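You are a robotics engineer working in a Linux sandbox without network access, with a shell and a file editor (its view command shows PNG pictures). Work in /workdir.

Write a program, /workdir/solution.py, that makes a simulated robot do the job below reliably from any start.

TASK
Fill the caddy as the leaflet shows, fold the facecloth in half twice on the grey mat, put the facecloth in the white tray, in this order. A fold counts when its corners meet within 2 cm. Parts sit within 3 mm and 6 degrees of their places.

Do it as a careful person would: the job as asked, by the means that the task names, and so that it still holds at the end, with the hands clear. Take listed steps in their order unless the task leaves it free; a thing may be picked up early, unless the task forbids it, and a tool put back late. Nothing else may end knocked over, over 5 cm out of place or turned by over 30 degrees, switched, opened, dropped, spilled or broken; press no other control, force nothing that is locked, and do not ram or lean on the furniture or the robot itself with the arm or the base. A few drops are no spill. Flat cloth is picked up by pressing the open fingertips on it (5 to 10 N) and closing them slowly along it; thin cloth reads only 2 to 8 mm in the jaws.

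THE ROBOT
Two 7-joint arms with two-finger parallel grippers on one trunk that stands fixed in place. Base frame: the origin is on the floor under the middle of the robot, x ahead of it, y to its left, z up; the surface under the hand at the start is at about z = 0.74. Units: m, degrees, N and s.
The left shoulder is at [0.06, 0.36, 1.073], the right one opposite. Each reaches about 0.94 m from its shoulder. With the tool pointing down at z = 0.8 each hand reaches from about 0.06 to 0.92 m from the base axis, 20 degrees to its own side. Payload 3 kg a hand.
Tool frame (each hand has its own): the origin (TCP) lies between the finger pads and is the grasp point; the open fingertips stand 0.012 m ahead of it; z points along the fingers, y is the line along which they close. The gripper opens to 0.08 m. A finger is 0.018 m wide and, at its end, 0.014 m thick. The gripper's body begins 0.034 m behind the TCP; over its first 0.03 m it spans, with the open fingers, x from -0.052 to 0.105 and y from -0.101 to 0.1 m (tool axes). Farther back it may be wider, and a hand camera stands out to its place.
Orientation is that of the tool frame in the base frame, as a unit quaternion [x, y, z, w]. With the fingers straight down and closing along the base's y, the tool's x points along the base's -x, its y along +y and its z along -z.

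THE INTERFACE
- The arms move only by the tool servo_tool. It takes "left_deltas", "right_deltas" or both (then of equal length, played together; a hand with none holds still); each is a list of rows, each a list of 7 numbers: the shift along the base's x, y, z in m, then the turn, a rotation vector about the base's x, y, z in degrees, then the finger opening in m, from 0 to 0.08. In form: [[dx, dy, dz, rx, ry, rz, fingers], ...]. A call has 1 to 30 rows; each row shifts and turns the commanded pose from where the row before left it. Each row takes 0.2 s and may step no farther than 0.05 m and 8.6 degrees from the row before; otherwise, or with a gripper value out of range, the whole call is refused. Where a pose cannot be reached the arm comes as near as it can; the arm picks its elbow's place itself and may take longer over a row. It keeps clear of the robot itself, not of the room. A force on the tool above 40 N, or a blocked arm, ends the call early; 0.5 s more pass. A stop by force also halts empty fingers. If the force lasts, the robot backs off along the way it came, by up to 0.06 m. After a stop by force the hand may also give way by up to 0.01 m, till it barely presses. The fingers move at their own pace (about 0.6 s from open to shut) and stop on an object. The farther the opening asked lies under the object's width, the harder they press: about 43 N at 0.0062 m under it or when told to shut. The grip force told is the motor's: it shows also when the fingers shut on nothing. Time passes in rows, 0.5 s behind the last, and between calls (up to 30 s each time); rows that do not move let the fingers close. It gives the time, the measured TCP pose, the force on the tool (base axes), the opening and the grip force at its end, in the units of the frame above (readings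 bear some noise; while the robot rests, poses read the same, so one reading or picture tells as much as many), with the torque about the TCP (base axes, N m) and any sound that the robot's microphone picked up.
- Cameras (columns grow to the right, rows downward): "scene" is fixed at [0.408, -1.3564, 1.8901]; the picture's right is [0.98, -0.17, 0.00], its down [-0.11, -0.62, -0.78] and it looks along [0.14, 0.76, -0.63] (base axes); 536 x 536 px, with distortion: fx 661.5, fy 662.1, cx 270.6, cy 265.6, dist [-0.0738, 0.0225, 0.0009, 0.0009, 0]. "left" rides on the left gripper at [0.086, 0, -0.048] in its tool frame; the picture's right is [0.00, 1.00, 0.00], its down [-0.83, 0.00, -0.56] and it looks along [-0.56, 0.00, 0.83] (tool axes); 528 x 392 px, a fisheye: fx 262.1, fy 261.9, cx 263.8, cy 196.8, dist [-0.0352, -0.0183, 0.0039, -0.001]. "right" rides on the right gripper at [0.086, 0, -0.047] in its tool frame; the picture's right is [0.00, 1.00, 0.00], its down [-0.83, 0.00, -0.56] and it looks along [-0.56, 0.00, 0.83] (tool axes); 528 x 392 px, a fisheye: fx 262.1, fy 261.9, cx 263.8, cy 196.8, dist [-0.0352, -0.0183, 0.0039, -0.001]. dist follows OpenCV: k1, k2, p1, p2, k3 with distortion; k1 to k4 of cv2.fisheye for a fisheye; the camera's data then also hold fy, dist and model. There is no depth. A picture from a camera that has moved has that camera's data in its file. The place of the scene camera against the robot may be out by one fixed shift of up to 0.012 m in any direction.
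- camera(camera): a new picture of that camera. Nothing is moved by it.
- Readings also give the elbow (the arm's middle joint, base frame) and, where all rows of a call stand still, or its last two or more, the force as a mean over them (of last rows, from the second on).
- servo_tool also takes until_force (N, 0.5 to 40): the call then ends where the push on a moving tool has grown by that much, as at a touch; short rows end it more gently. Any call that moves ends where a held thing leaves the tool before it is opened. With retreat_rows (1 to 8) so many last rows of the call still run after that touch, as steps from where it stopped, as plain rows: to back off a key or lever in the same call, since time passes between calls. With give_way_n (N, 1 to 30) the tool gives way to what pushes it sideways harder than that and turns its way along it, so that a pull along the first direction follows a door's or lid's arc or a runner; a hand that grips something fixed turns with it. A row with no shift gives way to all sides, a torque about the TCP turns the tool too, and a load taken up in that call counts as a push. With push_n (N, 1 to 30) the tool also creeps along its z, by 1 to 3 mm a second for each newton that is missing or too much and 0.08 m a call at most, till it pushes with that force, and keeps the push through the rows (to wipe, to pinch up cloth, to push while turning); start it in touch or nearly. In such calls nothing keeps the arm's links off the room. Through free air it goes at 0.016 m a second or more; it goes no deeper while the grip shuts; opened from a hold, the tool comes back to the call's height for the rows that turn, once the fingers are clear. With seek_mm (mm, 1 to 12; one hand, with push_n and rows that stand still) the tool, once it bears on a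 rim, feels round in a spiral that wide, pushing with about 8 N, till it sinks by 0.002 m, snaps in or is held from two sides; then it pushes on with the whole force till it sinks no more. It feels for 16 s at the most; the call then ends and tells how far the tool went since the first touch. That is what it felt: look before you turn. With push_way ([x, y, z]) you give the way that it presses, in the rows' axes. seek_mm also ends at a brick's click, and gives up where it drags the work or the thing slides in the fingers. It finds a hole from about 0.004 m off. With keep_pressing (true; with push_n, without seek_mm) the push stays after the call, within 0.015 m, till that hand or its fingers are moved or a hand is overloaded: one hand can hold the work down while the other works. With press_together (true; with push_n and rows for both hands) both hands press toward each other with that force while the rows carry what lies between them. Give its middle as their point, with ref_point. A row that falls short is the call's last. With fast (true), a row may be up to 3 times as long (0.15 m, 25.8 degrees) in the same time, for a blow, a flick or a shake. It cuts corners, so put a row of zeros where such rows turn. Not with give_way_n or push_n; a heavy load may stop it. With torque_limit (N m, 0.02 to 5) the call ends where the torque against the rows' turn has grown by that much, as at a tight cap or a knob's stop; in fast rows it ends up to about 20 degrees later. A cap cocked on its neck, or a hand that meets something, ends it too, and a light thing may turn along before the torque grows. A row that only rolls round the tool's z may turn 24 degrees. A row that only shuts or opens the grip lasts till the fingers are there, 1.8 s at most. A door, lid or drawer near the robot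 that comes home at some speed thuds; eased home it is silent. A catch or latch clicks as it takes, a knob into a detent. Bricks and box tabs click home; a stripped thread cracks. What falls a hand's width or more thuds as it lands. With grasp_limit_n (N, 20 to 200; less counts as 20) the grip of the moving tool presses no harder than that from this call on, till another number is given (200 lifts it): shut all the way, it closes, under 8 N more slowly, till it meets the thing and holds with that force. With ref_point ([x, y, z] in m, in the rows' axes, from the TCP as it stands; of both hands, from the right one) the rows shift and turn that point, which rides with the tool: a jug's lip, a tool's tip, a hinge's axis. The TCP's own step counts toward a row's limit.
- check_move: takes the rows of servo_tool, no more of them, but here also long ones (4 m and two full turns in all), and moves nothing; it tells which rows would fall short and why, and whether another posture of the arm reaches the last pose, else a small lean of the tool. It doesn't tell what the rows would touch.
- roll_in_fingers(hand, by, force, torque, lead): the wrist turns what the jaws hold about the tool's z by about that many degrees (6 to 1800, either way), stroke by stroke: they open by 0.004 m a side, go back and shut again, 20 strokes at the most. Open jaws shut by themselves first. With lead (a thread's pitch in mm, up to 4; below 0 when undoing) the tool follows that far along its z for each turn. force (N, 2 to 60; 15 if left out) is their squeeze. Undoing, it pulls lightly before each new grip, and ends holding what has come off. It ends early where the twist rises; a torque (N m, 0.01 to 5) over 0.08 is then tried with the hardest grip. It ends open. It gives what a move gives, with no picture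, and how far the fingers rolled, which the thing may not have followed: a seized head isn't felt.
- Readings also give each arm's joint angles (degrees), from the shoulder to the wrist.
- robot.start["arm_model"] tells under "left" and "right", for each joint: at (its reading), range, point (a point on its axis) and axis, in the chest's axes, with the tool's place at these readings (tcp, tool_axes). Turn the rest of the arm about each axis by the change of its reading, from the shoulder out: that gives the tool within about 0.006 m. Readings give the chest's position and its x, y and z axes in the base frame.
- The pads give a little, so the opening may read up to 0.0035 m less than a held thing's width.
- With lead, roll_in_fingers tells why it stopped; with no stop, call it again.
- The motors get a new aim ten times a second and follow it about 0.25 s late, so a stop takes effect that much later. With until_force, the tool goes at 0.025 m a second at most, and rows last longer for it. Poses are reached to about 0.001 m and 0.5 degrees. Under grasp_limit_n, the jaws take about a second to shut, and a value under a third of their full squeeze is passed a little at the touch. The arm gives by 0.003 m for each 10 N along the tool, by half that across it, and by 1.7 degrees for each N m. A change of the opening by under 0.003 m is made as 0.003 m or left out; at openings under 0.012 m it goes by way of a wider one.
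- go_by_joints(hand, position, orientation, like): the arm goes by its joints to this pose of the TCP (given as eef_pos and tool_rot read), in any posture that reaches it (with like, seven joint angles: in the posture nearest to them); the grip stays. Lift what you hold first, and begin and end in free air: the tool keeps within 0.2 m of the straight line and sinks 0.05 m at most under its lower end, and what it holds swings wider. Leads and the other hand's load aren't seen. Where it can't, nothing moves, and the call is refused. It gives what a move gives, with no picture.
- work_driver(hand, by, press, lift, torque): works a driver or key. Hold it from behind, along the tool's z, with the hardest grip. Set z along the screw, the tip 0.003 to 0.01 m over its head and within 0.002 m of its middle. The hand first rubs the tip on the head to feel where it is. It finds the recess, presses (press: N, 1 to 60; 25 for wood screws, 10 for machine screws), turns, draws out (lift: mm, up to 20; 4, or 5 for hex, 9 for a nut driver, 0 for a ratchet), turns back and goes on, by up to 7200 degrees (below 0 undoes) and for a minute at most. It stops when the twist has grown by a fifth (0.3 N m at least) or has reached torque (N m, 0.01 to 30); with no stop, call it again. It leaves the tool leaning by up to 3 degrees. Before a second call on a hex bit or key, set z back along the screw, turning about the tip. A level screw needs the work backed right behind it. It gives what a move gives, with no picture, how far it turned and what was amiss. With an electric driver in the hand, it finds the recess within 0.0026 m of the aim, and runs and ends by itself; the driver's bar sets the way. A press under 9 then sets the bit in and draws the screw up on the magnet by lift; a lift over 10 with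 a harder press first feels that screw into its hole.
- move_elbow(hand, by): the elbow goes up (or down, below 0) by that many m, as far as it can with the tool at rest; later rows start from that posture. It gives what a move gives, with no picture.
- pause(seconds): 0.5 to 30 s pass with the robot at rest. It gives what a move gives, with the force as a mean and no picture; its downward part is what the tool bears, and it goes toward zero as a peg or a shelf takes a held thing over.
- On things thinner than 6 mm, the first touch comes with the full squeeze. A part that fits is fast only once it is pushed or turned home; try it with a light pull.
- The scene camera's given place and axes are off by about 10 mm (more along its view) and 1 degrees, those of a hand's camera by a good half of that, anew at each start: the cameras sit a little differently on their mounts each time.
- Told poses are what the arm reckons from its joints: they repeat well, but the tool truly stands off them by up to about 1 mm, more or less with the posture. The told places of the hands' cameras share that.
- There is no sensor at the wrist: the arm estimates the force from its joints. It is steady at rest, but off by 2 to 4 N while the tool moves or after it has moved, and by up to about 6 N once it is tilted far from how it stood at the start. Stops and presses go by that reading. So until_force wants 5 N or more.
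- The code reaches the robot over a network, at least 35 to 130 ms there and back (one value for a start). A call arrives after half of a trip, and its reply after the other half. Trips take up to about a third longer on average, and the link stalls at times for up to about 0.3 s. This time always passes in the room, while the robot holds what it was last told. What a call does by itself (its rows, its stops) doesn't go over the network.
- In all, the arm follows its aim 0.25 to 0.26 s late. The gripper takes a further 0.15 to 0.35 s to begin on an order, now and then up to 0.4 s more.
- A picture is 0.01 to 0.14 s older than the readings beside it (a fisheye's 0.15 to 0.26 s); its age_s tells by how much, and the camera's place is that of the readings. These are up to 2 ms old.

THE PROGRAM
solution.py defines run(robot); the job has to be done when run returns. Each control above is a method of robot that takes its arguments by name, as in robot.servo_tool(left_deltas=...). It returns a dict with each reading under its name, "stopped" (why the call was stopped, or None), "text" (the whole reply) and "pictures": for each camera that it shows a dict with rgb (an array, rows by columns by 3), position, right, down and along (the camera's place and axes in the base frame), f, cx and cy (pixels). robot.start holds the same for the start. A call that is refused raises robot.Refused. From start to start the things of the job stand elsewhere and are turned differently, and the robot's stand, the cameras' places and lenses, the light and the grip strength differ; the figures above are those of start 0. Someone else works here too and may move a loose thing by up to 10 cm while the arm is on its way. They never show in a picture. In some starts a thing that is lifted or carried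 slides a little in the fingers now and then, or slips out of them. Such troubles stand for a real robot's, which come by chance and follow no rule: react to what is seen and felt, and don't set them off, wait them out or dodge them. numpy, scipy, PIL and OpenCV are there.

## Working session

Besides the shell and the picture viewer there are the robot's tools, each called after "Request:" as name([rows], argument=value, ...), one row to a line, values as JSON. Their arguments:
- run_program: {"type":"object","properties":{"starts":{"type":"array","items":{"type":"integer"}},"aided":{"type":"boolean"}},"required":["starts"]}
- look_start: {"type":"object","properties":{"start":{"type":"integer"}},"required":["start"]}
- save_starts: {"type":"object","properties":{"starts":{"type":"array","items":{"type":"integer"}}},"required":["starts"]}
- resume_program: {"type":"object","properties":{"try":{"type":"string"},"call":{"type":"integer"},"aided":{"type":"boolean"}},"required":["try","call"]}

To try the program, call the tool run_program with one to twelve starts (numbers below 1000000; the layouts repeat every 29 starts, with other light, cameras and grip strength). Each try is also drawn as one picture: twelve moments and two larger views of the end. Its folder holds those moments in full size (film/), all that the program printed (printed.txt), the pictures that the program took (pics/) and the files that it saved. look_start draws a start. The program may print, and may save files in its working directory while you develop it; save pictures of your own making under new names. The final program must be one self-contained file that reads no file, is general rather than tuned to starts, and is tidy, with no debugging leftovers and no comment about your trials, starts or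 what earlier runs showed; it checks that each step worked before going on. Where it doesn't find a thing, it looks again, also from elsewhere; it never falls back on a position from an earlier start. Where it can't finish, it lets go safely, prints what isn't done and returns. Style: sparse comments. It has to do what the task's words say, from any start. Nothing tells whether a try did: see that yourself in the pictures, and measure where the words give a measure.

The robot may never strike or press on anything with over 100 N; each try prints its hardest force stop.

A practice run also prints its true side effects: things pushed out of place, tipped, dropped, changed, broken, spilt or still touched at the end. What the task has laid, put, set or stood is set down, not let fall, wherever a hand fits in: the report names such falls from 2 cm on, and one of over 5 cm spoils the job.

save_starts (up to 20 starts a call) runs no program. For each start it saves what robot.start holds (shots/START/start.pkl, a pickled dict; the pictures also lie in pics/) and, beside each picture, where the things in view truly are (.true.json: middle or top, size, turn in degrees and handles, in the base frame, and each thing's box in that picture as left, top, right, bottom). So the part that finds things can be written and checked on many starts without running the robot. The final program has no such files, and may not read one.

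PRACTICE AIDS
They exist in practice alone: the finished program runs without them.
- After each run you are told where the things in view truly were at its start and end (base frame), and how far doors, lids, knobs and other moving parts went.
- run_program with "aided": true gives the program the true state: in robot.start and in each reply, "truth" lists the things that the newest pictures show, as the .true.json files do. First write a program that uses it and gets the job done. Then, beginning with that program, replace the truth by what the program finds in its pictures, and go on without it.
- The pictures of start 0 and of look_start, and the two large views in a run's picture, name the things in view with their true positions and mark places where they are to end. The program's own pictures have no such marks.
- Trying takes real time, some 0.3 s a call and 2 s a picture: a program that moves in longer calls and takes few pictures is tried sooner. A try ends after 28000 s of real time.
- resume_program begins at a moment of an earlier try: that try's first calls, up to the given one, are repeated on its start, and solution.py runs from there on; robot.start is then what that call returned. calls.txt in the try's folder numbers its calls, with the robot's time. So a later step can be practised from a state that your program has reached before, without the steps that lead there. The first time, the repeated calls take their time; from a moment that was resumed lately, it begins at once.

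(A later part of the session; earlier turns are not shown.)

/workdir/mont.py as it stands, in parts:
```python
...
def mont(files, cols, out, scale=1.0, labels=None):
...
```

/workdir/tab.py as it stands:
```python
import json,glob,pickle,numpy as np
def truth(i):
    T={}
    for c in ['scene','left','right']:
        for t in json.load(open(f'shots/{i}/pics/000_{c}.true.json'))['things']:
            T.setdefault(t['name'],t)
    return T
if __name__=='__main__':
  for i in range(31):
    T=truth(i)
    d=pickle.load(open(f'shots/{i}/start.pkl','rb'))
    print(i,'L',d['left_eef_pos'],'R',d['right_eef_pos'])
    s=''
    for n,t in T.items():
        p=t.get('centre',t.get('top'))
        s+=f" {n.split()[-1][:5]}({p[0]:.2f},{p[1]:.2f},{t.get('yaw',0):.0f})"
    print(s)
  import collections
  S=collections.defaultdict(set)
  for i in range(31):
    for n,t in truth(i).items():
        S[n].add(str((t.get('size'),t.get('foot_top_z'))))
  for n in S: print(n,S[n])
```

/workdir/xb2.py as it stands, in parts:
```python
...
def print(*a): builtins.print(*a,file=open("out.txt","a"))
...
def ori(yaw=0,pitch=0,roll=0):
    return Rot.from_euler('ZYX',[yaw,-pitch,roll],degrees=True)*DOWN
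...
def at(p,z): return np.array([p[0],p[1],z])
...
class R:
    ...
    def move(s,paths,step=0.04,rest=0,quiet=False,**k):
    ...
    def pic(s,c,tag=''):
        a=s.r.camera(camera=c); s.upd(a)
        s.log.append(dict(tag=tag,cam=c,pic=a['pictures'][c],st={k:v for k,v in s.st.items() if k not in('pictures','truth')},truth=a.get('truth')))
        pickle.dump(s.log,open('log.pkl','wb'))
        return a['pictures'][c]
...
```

```bash
cd /workdir; cat mont.py; python3 tab.py | cut -c1-330; ls start0/pics; cat x1.py | head -80
```

```text
import cv2, numpy as np, sys
def mont(files, cols, out, scale=1.0, labels=None):
    ims=[cv2.imread(f) if isinstance(f,str) else f for f in files]
    ims=[cv2.resize(i,None,fx=scale,fy=scale,interpolation=cv2.INTER_CUBIC if scale>1 else cv2.INTER_AREA) for i in ims]
    h=max(i.shape[0] for i in ims); w=max(i.shape[1] for i in ims)
    rows=(len(ims)+cols-1)//cols
    M=np.zeros((rows*h,cols*w,3),np.uint8)
    for k,i in enumerate(ims):
        i=i.copy()
        if labels: cv2.putText(i,str(labels[k]),(4,18),0,0.6,(0,255,255),2)
        M[k//cols*h:k//cols*h+i.shape[0],k%cols*w:k%cols*w+i.shape[1]]=i
    cv2.imwrite(out,M)
if __name__=='__main__':
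    mont(sys.argv[4:],int(sys.argv[2]),sys.argv[1],float(sys.argv[3]),[f.split('/')[-1][:-4] for f in sys.argv[4:]])
0 L [0.5465, 0.3506, 1.053] R [0.6028, -0.2158, 1.0153]
 caddy(0.79,0.34,83) bottl(0.74,0.50,88) jar(0.60,0.28,-163) block(0.83,0.14,-1) tub(0.60,0.15,-49) bowl(0.56,0.35,-81) dropp(0.68,0.51,61) brush(0.70,0.13,173) lid(0.53,-0.31,125) facec(0.69,-0.09,0) mat(0.69,-0.06,-90) tray(0.74,-0.39,-90) tray(0.74,-0.39,-90)
1 L [0.5476, 0.2997, 1.065] R [0.63, -0.2668, 0.9897]
 caddy(0.79,0.29,-92) bottl(0.78,0.51,40) jar(0.67,0.26,-81) block(0.60,0.49,55) tub(0.66,0.16,-11) bowl(0.61,0.36,-122) dropp(0.56,0.25,-162) brush(0.59,0.17,128) lid(0.55,-0.37,26) facec(0.72,-0.09,0) mat(0.69,-0.06,-90) tray(0.70,-0.37,-90) tray(0.70,-0.37,-90)
2 L [0.5181, 0.336, 1.012] R [0.5201, -0.1014, 1.0475]
 caddy(0.78,0.41,62) bottl(0.63,0.43,10) jar(0.59,0.36,-5) block(0.60,0.51,55) tub(0.72,0.19,-52) bowl(0.56,0.44,-94) dropp(0.63,0.20,122) brush(0.56,0.23,-67) lid(0.56,-0.33,-173) facec(0.70,-0.03,0) mat(0.69,-0.01,-90) tray(0.72,-0.34,-88) tray(0.72,-0.34,-88)
3 L [0.5606, 0.2415, 1.0073] R [0.5, -0.2605, 1.0802]
 caddy(0.78,0.21,-96) bottl(0.57,0.38,156) jar(0.57,0.23,38) block(0.75,0.38,96) tub(0.65,0.26,168) bowl(0.56,0.31,-100) dropp(0.66,0.14,173) brush(0.56,0.11,-53) lid(0.58,-0.40,-5) facec(0.74,-0.10,0) mat(0.69,-0.11,-90) tray(0.82,-0.44,-79)
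4 L [0.5627, 0.3332, 1.0346] R [0.5962, -0.2242, 1.0457]
 caddy(0.84,0.26,-82) bottl(0.75,0.46,-152) jar(0.68,0.31,-131) block(0.68,0.21,-89) tub(0.67,0.16,-79) bowl(0.63,0.42,-60) dropp(0.59,0.35,-76) brush(0.60,0.24,94) lid(0.68,-0.41,-178) facec(0.73,-0.09,0) mat(0.74,-0.06,-90) tray(0.89,-0.38,-60) tray(0.89,-0.38,-60)
5 L [0.5292, 0.3494, 0.9907] R [0.531, -0.1555, 1.0086]
 caddy(0.82,0.37,-85) bottl(0.64,0.30,116) jar(0.64,0.43,-77) block(0.59,0.53,-106) tub(0.56,0.37,-144) bowl(0.58,0.61,117) dropp(0.56,0.28,55) brush(0.81,0.57,-81) lid(0.58,-0.19,-175) facec(0.74,0.04,0) mat(0.69,0.04,-90) tray(0.77,-0.32,-68) tray(0.77,-0.32,-68)
6 L [0.6167, 0.2865, 1.0226] R [0.597, -0.1705, 1.0277]
 caddy(0.82,0.25,96) bottl(0.56,0.42,-73) jar(0.64,0.46,-67) block(0.56,0.20,16) tub(0.64,0.17,-47) bowl(0.56,0.36,-94) dropp(0.56,0.24,-127) brush(0.67,0.30,-159) lid(0.62,-0.26,85) facec(0.72,-0.08,0) mat(0.69,-0.06,-90) tray(0.76,-0.36,-92) tray(0.76,-0.36,-92)
7 L [0.5516, 0.2007, 1.0875] R [0.514, -0.2195, 1.0534]
 caddy(0.80,0.16,81) bottl(0.73,0.39,-117) jar(0.67,0.21,91) block(0.66,0.34,-15) tub(0.63,0.10,119) bowl(0.57,0.31,112) dropp(0.64,0.28,-141) brush(0.57,0.16,-78) lid(0.66,-0.47,122) facec(0.72,-0.20,0) mat(0.69,-0.16,-90) tray(0.84,-0.49,-106)
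8 L [0.5756, 0.3591, 1.0344] R [0.5586, -0.1337, 1.0602]
 caddy(0.85,0.35,-78) bottl(0.73,0.54,-128) jar(0.72,0.24,-171) block(0.63,0.63,-117) tub(0.61,0.26,68) bowl(0.66,0.47,172) dropp(0.73,0.60,-133) brush(0.68,0.39,-16) lid(0.64,-0.19,-89) facec(0.72,0.04,0) mat(0.74,0.04,-90) tray(0.82,-0.29,-107) tray(0.82,-0.29,-107)
9 L [0.456, 0.2383, 1.0865] R [0.4931, -0.1437, 1.0783]
 caddy(0.82,0.33,90) bottl(0.58,0.40,177) jar(0.67,0.42,-111) block(0.71,0.27,125) tub(0.79,0.14,-58) bowl(0.68,0.14,105) dropp(0.59,0.19,-161) brush(0.59,0.31,111) lid(0.56,-0.44,-141) facec(0.73,-0.08,0) mat(0.69,-0.06,-90) tray(0.74,-0.36,-74)
10 L [0.5683, 0.2699, 0.9903] R [0.5543, -0.1474, 1.0788]
 caddy(0.79,0.23,-85) bottl(0.61,0.33,-144) jar(0.55,0.27,-80) block(0.61,0.23,-88) tub(0.67,0.14,80) bowl(0.76,0.41,171) dropp(0.65,0.46,39) brush(0.56,0.15,119) lid(0.58,-0.30,110) facec(0.73,-0.09,0) mat(0.69,-0.06,-90) tray(0.76,-0.41,-97)
11 L [0.5703, 0.3864, 1.0566] R [0.5655, -0.0979, 1.0586]
 caddy(0.79,0.37,-84) bottl(0.66,0.51,-67) jar(0.52,0.44,-28) block(0.61,0.37,-84) tub(0.64,0.27,167) bowl(0.61,0.59,-14) dropp(0.67,0.36,124) brush(0.57,0.29,-123) lid(0.56,-0.18,165) facec(0.72,0.04,0) mat(0.69,0.04,-90) tray(0.81,-0.29,-124) tray(0.81,-0.29,-124)
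12 L [0.5931, 0.3195, 1.0415] R [0.5882, -0.2327, 1.0271]
 caddy(0.80,0.25,-95) bottl(0.69,0.36,83) jar(0.77,0.47,18) block(0.62,0.14,160) tub(0.62,0.19,102) bowl(0.60,0.38,-26) dropp(0.55,0.32,103) brush(0.66,0.30,-173) lid(0.58,-0.27,-175) facec(0.71,-0.09,0) mat(0.69,-0.06,-90) tray(0.78,-0.42,-84) tray(0.78,-0.42,-84)
13 L [0.5519, 0.2392, 1.0664] R [0.6177, -0.275, 1.0239]
 caddy(0.82,0.27,-90) bottl(0.56,0.40,90) jar(0.66,0.27,93) block(0.60,0.27,-128) tub(0.66,0.48,-68) bowl(0.63,0.37,26) dropp(0.72,0.14,175) brush(0.59,0.16,-133) lid(0.55,-0.33,177) facec(0.71,-0.11,0) mat(0.69,-0.06,-90) tray(0.71,-0.35,-100) tray(0.71,-0.35,-100)
14 L [0.5205, 0.1885, 1.0876] R [0.5896, -0.351, 1.0627]
 caddy(0.82,0.17,-93) bottl(0.66,0.06,-158) jar(0.72,0.37,-76) block(0.65,0.15,-165) tub(0.64,0.23,-68) bowl(0.56,0.38,-40) dropp(0.58,0.19,-34) brush(0.57,0.11,-91) lid(0.66,-0.45,-117) facec(0.71,-0.19,0) mat(0.69,-0.16,-90) tray(0.83,-0.50,-96) tray(0.83,-0.50,-96)
15 L [0.5635, 0.2342, 0.9868] R [0.5988, -0.2858, 1.0439]
 caddy(0.79,0.30,-96) bottl(0.66,0.26,-3) jar(0.62,0.35,-52) block(0.78,0.47,155) tub(0.71,0.14,90) bowl(0.55,0.22,-64) dropp(0.62,0.17,-82) brush(0.65,0.41,179) lid(0.61,-0.34,-9) facec(0.72,-0.06,0) mat(0.69,-0.06,-90) tray(0.80,-0.42,-103) tray(0.80,-0.42,-103)
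16 L [0.5775, 0.328, 1.0305] R [0.6459, -0.2551, 1.0458]
 caddy(0.75,0.22,92) bottl(0.84,0.39,78) jar(0.81,0.49,-120) block(0.75,0.40,4) tub(0.56,0.35,49) bowl(0.58,0.50,-29) dropp(0.62,0.29,-128) brush(0.60,0.15,126) lid(0.59,-0.42,-78) facec(0.71,-0.08,0) mat(0.69,-0.06,-90) tray(0.79,-0.38,-72) tray(0.79,-0.38,-72)
17 L [0.5987, 0.3381, 0.9961] R [0.5786, -0.1447, 1.0096]
 caddy(0.83,0.34,-87) bottl(0.67,0.37,-71) jar(0.68,0.27,-107) block(0.80,0.54,50) tub(0.69,0.18,-1) bowl(0.66,0.52,9) dropp(0.77,0.18,-162) brush(0.61,0.40,86) lid(0.66,-0.34,-51) facec(0.77,-0.04,0) mat(0.74,-0.01,-90) tray(0.86,-0.31,-95) tray(0.86,-0.31,-95)
18 L [0.5388, 0.1593, 1.0473] R [0.4527, -0.2727, 0.9837]
 caddy(0.79,0.15,-87) bottl(0.65,0.27,-120) jar(0.66,0.40,55) block(0.65,0.12,123) tub(0.68,0.04,-10) bowl(0.55,0.26,-154) dropp(0.73,0.35,-140) brush(0.56,0.08,-106) lid(0.56,-0.47,-37) facec(0.73,-0.17,0) mat(0.69,-0.16,-90) tray(0.73,-0.46,-97) tray(0.73,-0.46,-97)
19 L [0.6108, 0.2999, 1.0206] R [0.5105, -0.1902, 1.0361]
 caddy(0.80,0.15,-94) bottl(0.83,0.36,142) jar(0.59,0.21,-98) block(0.68,0.19,-67) tub(0.64,0.28,-86) bowl(0.52,0.30,120) dropp(0.71,0.33,121) brush(0.62,0.05,-73) lid(0.61,-0.40,50) facec(0.71,-0.15,0) mat(0.69,-0.16,-90) tray(0.79,-0.47,-102)
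20 L [0.5454, 0.409, 1.0325] R [0.523, -0.1118, 1.0589]
 caddy(0.85,0.37,89) bottl(0.74,0.46,-81) jar(0.79,0.58,2) block(0.65,0.23,-4) tub(0.71,0.24,-69) bowl(0.62,0.53,3) dropp(0.68,0.43,143) brush(0.67,0.37,167) lid(0.61,-0.30,-117) facec(0.77,0.02,0) mat(0.74,0.04,-90) tray(0.79,-0.31,-93)
21 L [0.5096, 0.2654, 1.0714] R [0.6145, -0.1683, 0.9948]
 caddy(0.81,0.32,-99) bottl(0.56,0.36,103) jar(0.69,0.50,-40) block(0.65,0.42,-33) tub(0.65,0.20,165) bowl(0.56,0.44,159) dropp(0.67,0.26,149) brush(0.67,0.36,4) lid(0.56,-0.29,117) facec(0.71,0.01,0) mat(0.69,-0.01,-90) tray(0.74,-0.30,-89) tray(0.74,-0.30,-89)
22 L [0.4896, 0.3068, 1.0812] R [0.5366, -0.2293, 1.0826]
 caddy(0.80,0.28,-98) bottl(0.57,0.45,142) jar(0.66,0.30,-156) block(0.66,0.51,-157) tub(0.67,0.16,-46) bowl(0.65,0.40,168) dropp(0.58,0.35,-82) brush(0.56,0.15,62) lid(0.59,-0.26,34) facec(0.67,-0.06,0) mat(0.69,-0.06,-90) tray(0.83,-0.38,-127)
23 L [0.311, 0.696, 1.0218] R [0.6791, -0.1484, 1.0237]
 caddy(0.79,0.38,-93) bottl(0.63,0.52,171) jar(0.65,0.33,-125) block(0.66,0.25,-154) tub(0.67,0.43,70) bowl(0.72,0.56,-92) dropp(0.56,0.24,11) brush(0.56,0.35,65) lid(0.61,-0.34,-136) facec(0.73,0.01,0) mat(0.69,0.04,-90) tray(0.81,-0.29,-118) tray(0.81,-0.29,-118)
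24 L [0.5439, 0.2584, 1.0501] R [0.5947, -0.2102, 1.005]
 caddy(0.79,0.26,-85) bottl(0.60,0.36,-112) jar(0.66,0.27,-13) block(0.68,0.19,-11) tub(0.56,0.21,-46) bowl(0.75,0.45,-36) dropp(0.54,0.35,-130) brush(0.64,0.11,130) lid(0.54,-0.43,-79) facec(0.72,-0.13,0) mat(0.69,-0.11,-90) tray(0.71,-0.40,-90) tray(0.71,-0.40,-90)
25 L [0.4985, 0.2271, 1.0553] R [0.4976, -0.2419, 1.0436]
 caddy(0.78,0.33,-97) bottl(0.64,0.39,154) jar(0.83,0.08,73) block(0.63,0.15,178) tub(0.56,0.09,-67) bowl(0.57,0.41,118) dropp(0.58,0.29,141) brush(0.59,0.22,-179) lid(0.54,-0.35,-177) facec(0.68,-0.12,0) mat(0.69,-0.11,-90) tray(0.73,-0.43,-77) tray(0.73,-0.43,-77)
26 L [0.5422, 0.3804, 1.0257] R [0.5724, -0.1936, 1.0745]
 caddy(0.79,0.29,-79) bottl(0.73,0.54,39) jar(0.56,0.54,-1) block(0.80,0.47,175) tub(0.64,0.22,-101) bowl(0.59,0.42,14) dropp(0.63,0.27,3) brush(0.56,0.22,-28) lid(0.58,-0.39,-124) facec(0.72,-0.01,0) mat(0.69,-0.01,-90) tray(0.82,-0.36,-71) tray(0.82,-0.36,-71)
27 L [0.4929, 0.3438, 1.0531] R [0.5721, -0.1252, 1.0343]
 caddy(0.80,0.34,77) bottl(0.63,0.63,39) jar(0.61,0.37,-2) block(0.53,0.37,-5) tub(0.65,0.29,-33) bowl(0.56,0.45,-94) dropp(0.56,0.59,171) brush(0.56,0.25,105) lid(0.56,-0.19,-153) facec(0.70,0.04,0) mat(0.69,0.04,-90) tray(0.82,-0.25,-89) tray(0.82,-0.25,-89)
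28 L [0.5522, 0.3057, 1.0729] R [0.5723, -0.1751, 1.0368]
 caddy(0.81,0.35,-97) bottl(0.56,0.35,108) jar(0.65,0.46,-60) block(0.60,0.22,59) tub(0.72,0.15,138) bowl(0.68,0.30,-3) dropp(0.57,0.27,73) brush(0.65,0.14,-155) lid(0.55,-0.28,-53) facec(0.71,-0.06,0) mat(0.69,-0.06,-90) tray(0.79,-0.41,-65) tray(0.79,-0.41,-65)
29 L [0.5412, 0.2736, 1.0584] R [0.6238, -0.1974, 1.0173]
 caddy(0.79,0.34,83) bottl(0.74,0.50,88) jar(0.60,0.28,-163) block(0.83,0.14,-1) tub(0.60,0.15,-49) bowl(0.56,0.35,-81) dropp(0.68,0.51,61) brush(0.70,0.13,173) lid(0.53,-0.31,125) facec(0.69,-0.09,0) mat(0.69,-0.06,-90) tray(0.74,-0.39,-90) tray(0.74,-0.39,-90)
30 L [0.5303, 0.3099, 1.0347] R [0.5815, -0.2216, 1.0334]
 caddy(0.79,0.29,-92) bottl(0.78,0.51,40) jar(0.67,0.26,-81) block(0.60,0.49,55) tub(0.66,0.16,-11) bowl(0.61,0.36,-122) dropp(0.56,0.25,-162) brush(0.59,0.17,128) lid(0.55,-0.37,26) facec(0.72,-0.09,0) mat(0.69,-0.06,-90) tray(0.70,-0.37,-90) tray(0.70,-0.37,-90)
manicure caddy {'([0.235, 0.135, 0.024], [0.74, 0.764])'}
hand mist bottle {'([0.03, 0.03, 0.086], [0.74, 0.826])'}
cotton pad jar {'([0.05, 0.05, 0.05], [0.74, 0.79])'}
buffer block {'([0.025, 0.025, 0.085], [0.74, 0.825])'}
hand balm tub {'([0.037, 0.037, 0.052], [0.74, 0.792])'}
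finger bowl {'([0.056, 0.055, 0.035], [0.74, 0.775])'}
cuticle oil dropper {'([0.025, 0.025, 0.071], [0.74, 0.811])'}
scrubbing brush {'([0.07, 0.024, 0.024], [0.74, 0.764])'}
wooden jar lid {'([0.052, 0.052, 0.027], [0.74, 0.767])'}
facecloth {'(None, None)'}
grey mat {'([0.36, 0.34], None)'}
tray {'([0.194, 0.194], None)'}
white tray {'([0.2, 0.2, 0.03], [0.74, 0.77])'}
000_left.json
000_left.png
000_right.json
000_right.png
000_scene.json
000_scene.png
def run(robot):
    r=R(robot); k=int(round(r.T['manicure caddy']['centre'][1]*1000))
    V={332:(.06,.012,.5,(.06,.035),0.04),282:(.06,.012,.5,(.06,.035),0),412:(.045,.012,.5,(.048,.028),0),342:(.045,.012,.5,(.048,.028),0.03),163:(.05,.01,1,(.052,.03),0.03),371:(.05,.01,.5,(.052,.03),0)}[k]
    print('VAR',V); show(r,'start')
    drag(r); top(r,'dragged')
    fold1(r,*V); top(r,'top1')
```

View /workdir/start0/pics/000_scene.png

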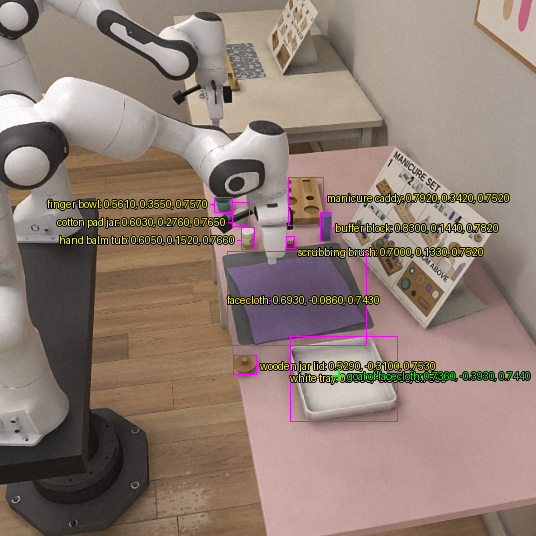

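```bash
cd /workdir; python3 -c "
import pickle,cv2,numpy as np
from mont import mont
L=pickle.load(open('runs/004_start0/log.pkl','rb'))
print([(l['tag'],l['cam']) for l in L])
for l in L[:12]: print(l['tag'],l['st']['left_eef_pos'],l['st']['left_tool_rot'])
L5=pickle.load(open('runs/005_start1/log.pkl','rb'))
print([(l['tag'],l['cam']) for l in L5])
ims=[cv2.rotate(cv2.imread(f'shots/{i}/pics/000_left.png'),cv2.ROTATE_180) for i in (1,2,3,5,8,9,11,16,20)]
mont(ims,3,'v/a.png',1.0,[1,2,3,5,8,9,11,16,20])
"
```

```text
[('caddy', 'left'), ('caddy', 'left'), ('caddy', 'left'), ('caddy', 'left'), ('caddy', 'left'), ('caddy', 'left'), ('caddy', 'left'), ('caddy', 'left'), ('caddy', 'left'), ('caddy', 'left'), ('caddy', 'left'), ('hand mist bottle', 'left'), ('hand mist bottle', 'left'), ('hand mist bottle', 'left'), ('cuticle oil dropper', 'left'), ('cuticle oil dropper', 'left'), ('cuticle oil dropper', 'left'), ('finger bowl', 'left'), ('finger bowl', 'left'), ('finger bowl', 'left'), ('cotton pad jar', 'left'), ('cotton pad jar', 'left'), ('cotton pad jar', 'left'), ('hand balm tub', 'left'), ('hand balm tub', 'left'), ('hand balm tub', 'left'), ('scrubbing brush', 'left'), ('scrubbing brush', 'left'), ('scrubbing brush', 'left'), ('buffer block', 'left'), ('buffer block', 'left'), ('buffer block', 'left'), ('lid', 'right'), ('lid', 'right'), ('lid', 'right'), ('lid', 'right'), ('hand', 'right'), ('hand', 'right'), ('hand', 'right'), ('hand', 'right'), ('hand', 'right'), ('hand', 'right'), ('hand', 'right'), ('hand', 'right'), ('hand', 'right')]
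caddy [0.776, 0.3421, 0.9442] [0.0, 1.0, 0.0, 0.0]
caddy [0.8116, 0.3427, 0.8914] [0.001, 0.992, 0.0, -0.124]
caddy [0.7872, 0.3395, 0.9196] [-0.423, 0.906, 0.002, 0.004]
caddy [0.7894, 0.3385, 0.9188] [-0.707, 0.707, 0.002, 0.003]
caddy [0.8059, 0.3221, 0.8836] [0.907, -0.422, -0.005, -0.002]
caddy [0.7893, 0.3577, 0.8856] [-0.696, 0.697, -0.121, -0.119]
caddy [0.7684, 0.3427, 0.8763] [-0.002, 1.0, 0.002, 0.003]
caddy [0.7867, 0.3454, 0.9195] [0.423, 0.906, 0.0, 0.006]
caddy [0.7888, 0.3462, 0.9196] [0.708, 0.706, -0.004, 0.004]
caddy [0.7894, 0.3268, 0.8863] [0.697, 0.697, 0.119, -0.117]
caddy [0.7143, 0.3427, 0.9834] [-0.001, 0.996, 0.0, 0.093]
hand mist bottle [0.7333, 0.4983, 0.8534] [-0.001, 1.0, -0.002, 0.006]
[('hover lid', 'right'), ('grip lid', 'right'), ('side lid', 'left'), ('held lid', 'right'), ('lid down', 'right'), ('hover cotton pad jar', 'left'), ('pre cotton pad jar', 'left'), ('side cotton pad jar', 'right'), ('held cotton pad jar', 'left'), ('over cotton pad jar', 'left'), ('in cotton pad jar', 'left'), ('after cotton pad jar', 'left'), ('hover hand mist bottle', 'left'), ('pre hand mist bottle', 'left'), ('side hand mist bottle', 'right'), ('held hand mist bottle', 'left'), ('over hand mist bottle', 'left'), ('in hand mist bottle', 'left'), ('after hand mist bottle', 'left'), ('hover hand balm tub', 'left'), ('pre hand balm tub', 'left'), ('side hand balm tub', 'right'), ('held hand balm tub', 'left'), ('over hand balm tub', 'left'), ('in hand balm tub', 'left'), ('after hand balm tub', 'left'), ('hover buffer block', 'left'), ('pre buffer block', 'left'), ('side buffer block', 'right'), ('held buffer block', 'left'), ('over buffer block', 'left'), ('in buffer block', 'left'), ('after buffer block', 'left'), ('hover wooden jar lid', 'left'), ('pre wooden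 jar lid', 'left'), ('over wooden jar lid', 'left'), ('in wooden jar lid', 'left'), ('after wooden jar lid', 'left'), ('hover scrubbing brush', 'left'), ('pre scrubbing brush', 'left'), ('side scrubbing brush', 'right'), ('held scrubbing brush', 'left'), ('over scrubbing brush', 'left'), ('in scrubbing brush', 'left'), ('after scrubbing brush', 'left'), ('hover finger bowl', 'left'), ('pre finger bowl', 'left'), ('side finger bowl', 'right'), ('held finger bowl', 'left'), ('over finger bowl', 'left'), ('in finger bowl', 'left'), ('after finger bowl', 'left'), ('hover cuticle oil dropper', 'left'), ('pre cuticle oil dropper', 'left'), ('side cuticle oil dropper', 'right'), ('held cuticle oil dropper', 'left'), ('over cuticle oil dropper', 'left'), ('in cuticle oil dropper', 'left'), ('after cuticle oil dropper', 'left')]
```

View /workdir/v/a.png

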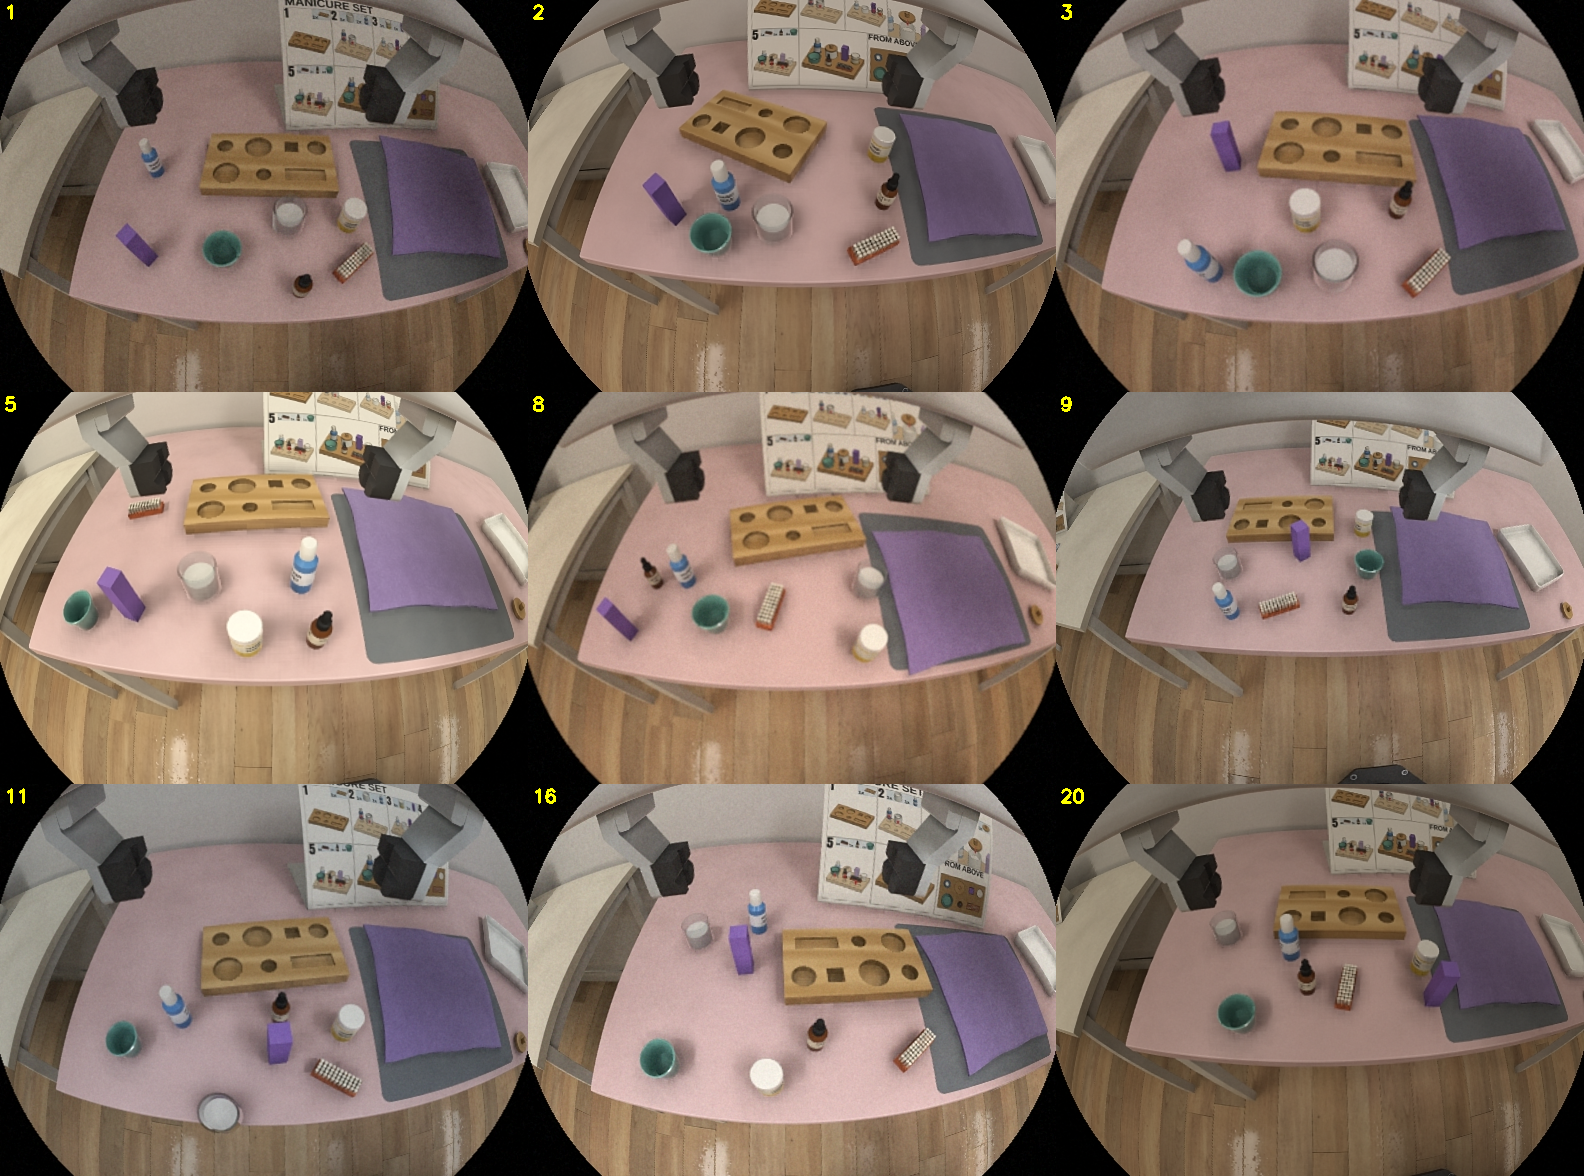

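```bash
cd /workdir; python3 -c "
import pickle,cv2,numpy as np
from mont import mont
L5=pickle.load(open('runs/005_start1/log.pkl','rb'))
S=[l for l in L5 if l['cam']=='left' and l['tag'].split()[0] in('hover','pre','over') and any(k in l['tag'] for k in ('pad jar','bottle','tub','block'))]
mont([cv2.rotate(l['pic']['rgb'][...,::-1].copy(),cv2.ROTATE_180) for l in S],3,'v/a.png',1.0,[l['tag'] for l in S])
S=[l for l in L5 if l['cam']=='left' and l['tag'].split()[0] in('hover','pre','over') and any(k in l['tag'] for k in ('lid','brush','bowl','dropper'))]
mont([cv2.rotate(l['pic']['rgb'][...,::-1].copy(),cv2.ROTATE_180) for l in S],3,'v/b.png',1.0,[l['tag'] for l in S])
"
```

```text
(no output)
```

View /workdir/v/a.png

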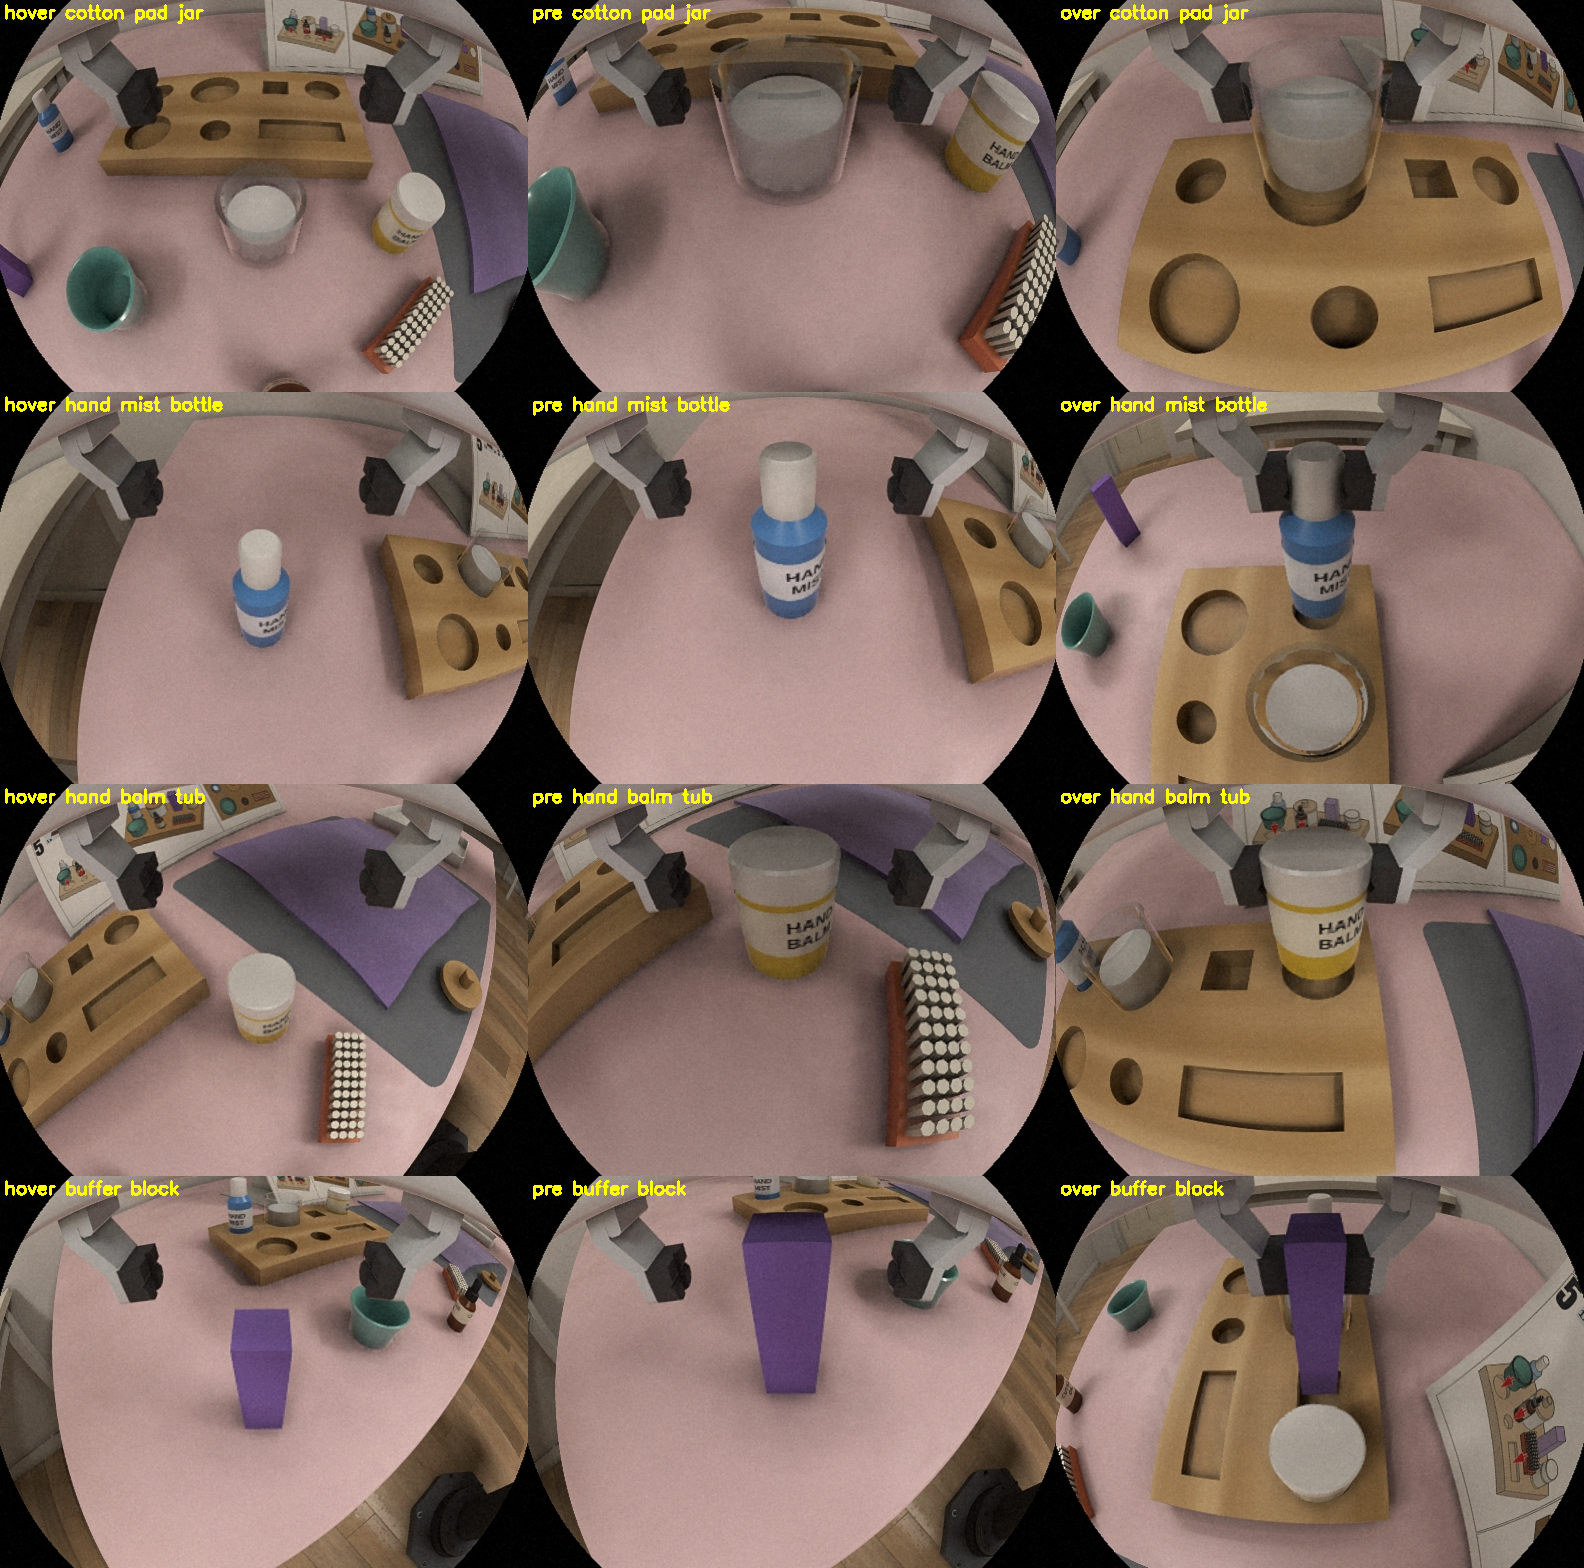

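View /workdir/v/b.png

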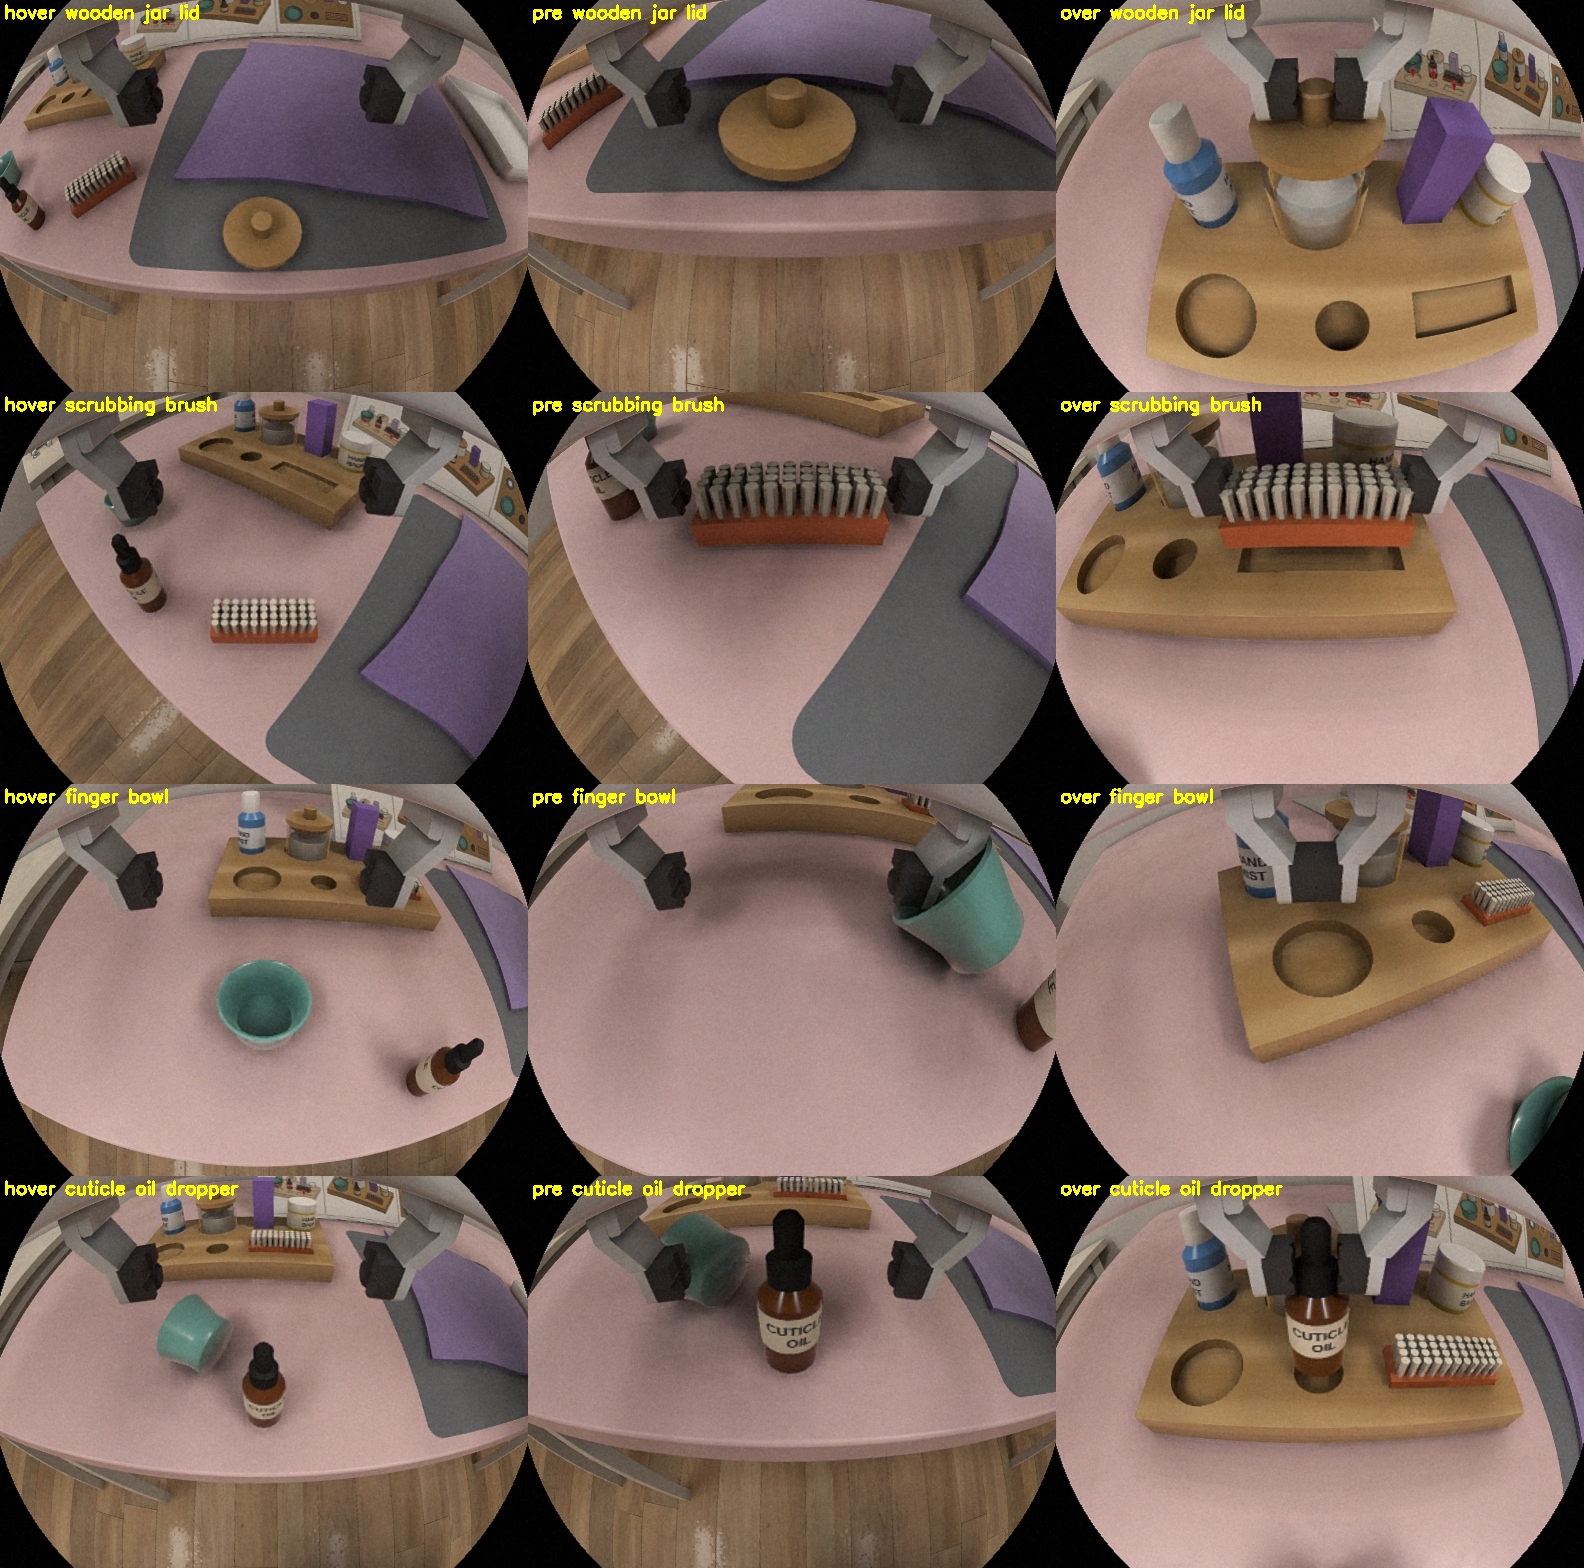

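```bash
cd /workdir; cat > x9.py <<'E'
def run(robot):
    r=R(robot); c=np.array(r.T['manicure caddy']['centre'][:2]); m=np.array(r.T['grey mat']['top'][:2])
    for (pl,yl),(pr,yr) in [(([0.58,0.34,1.02],0),([0.60,-0.22,1.02],0)),(([0.68,0.24,1.0],65),([0.68,-0.33,0.98],65)),((at(c+[-0.03,-0.01],0.89),65),(at(m+[-0.05,-0.1],0.90),0)),((at(c+[-0.03,0],0.89),0),(at(m+[-0.05,-0.12],0.92),-35)),((at(c+[-0.03,0.01],0.89),-65),([0.68,-0.2,0.98],-65)),(([0.68,0.50,1.0],-65),([0.62,-0.1,1.0],-65))]:
        r.move({'left':[(pl,ori(yl),0.08)],'right':[(pr,ori(yr),0.08)]},rest=2); r.pic('left','sv'); r.pic('right','sv')
E
cat xb2.py x9.py > solution.py
```

```text
(no output)
```

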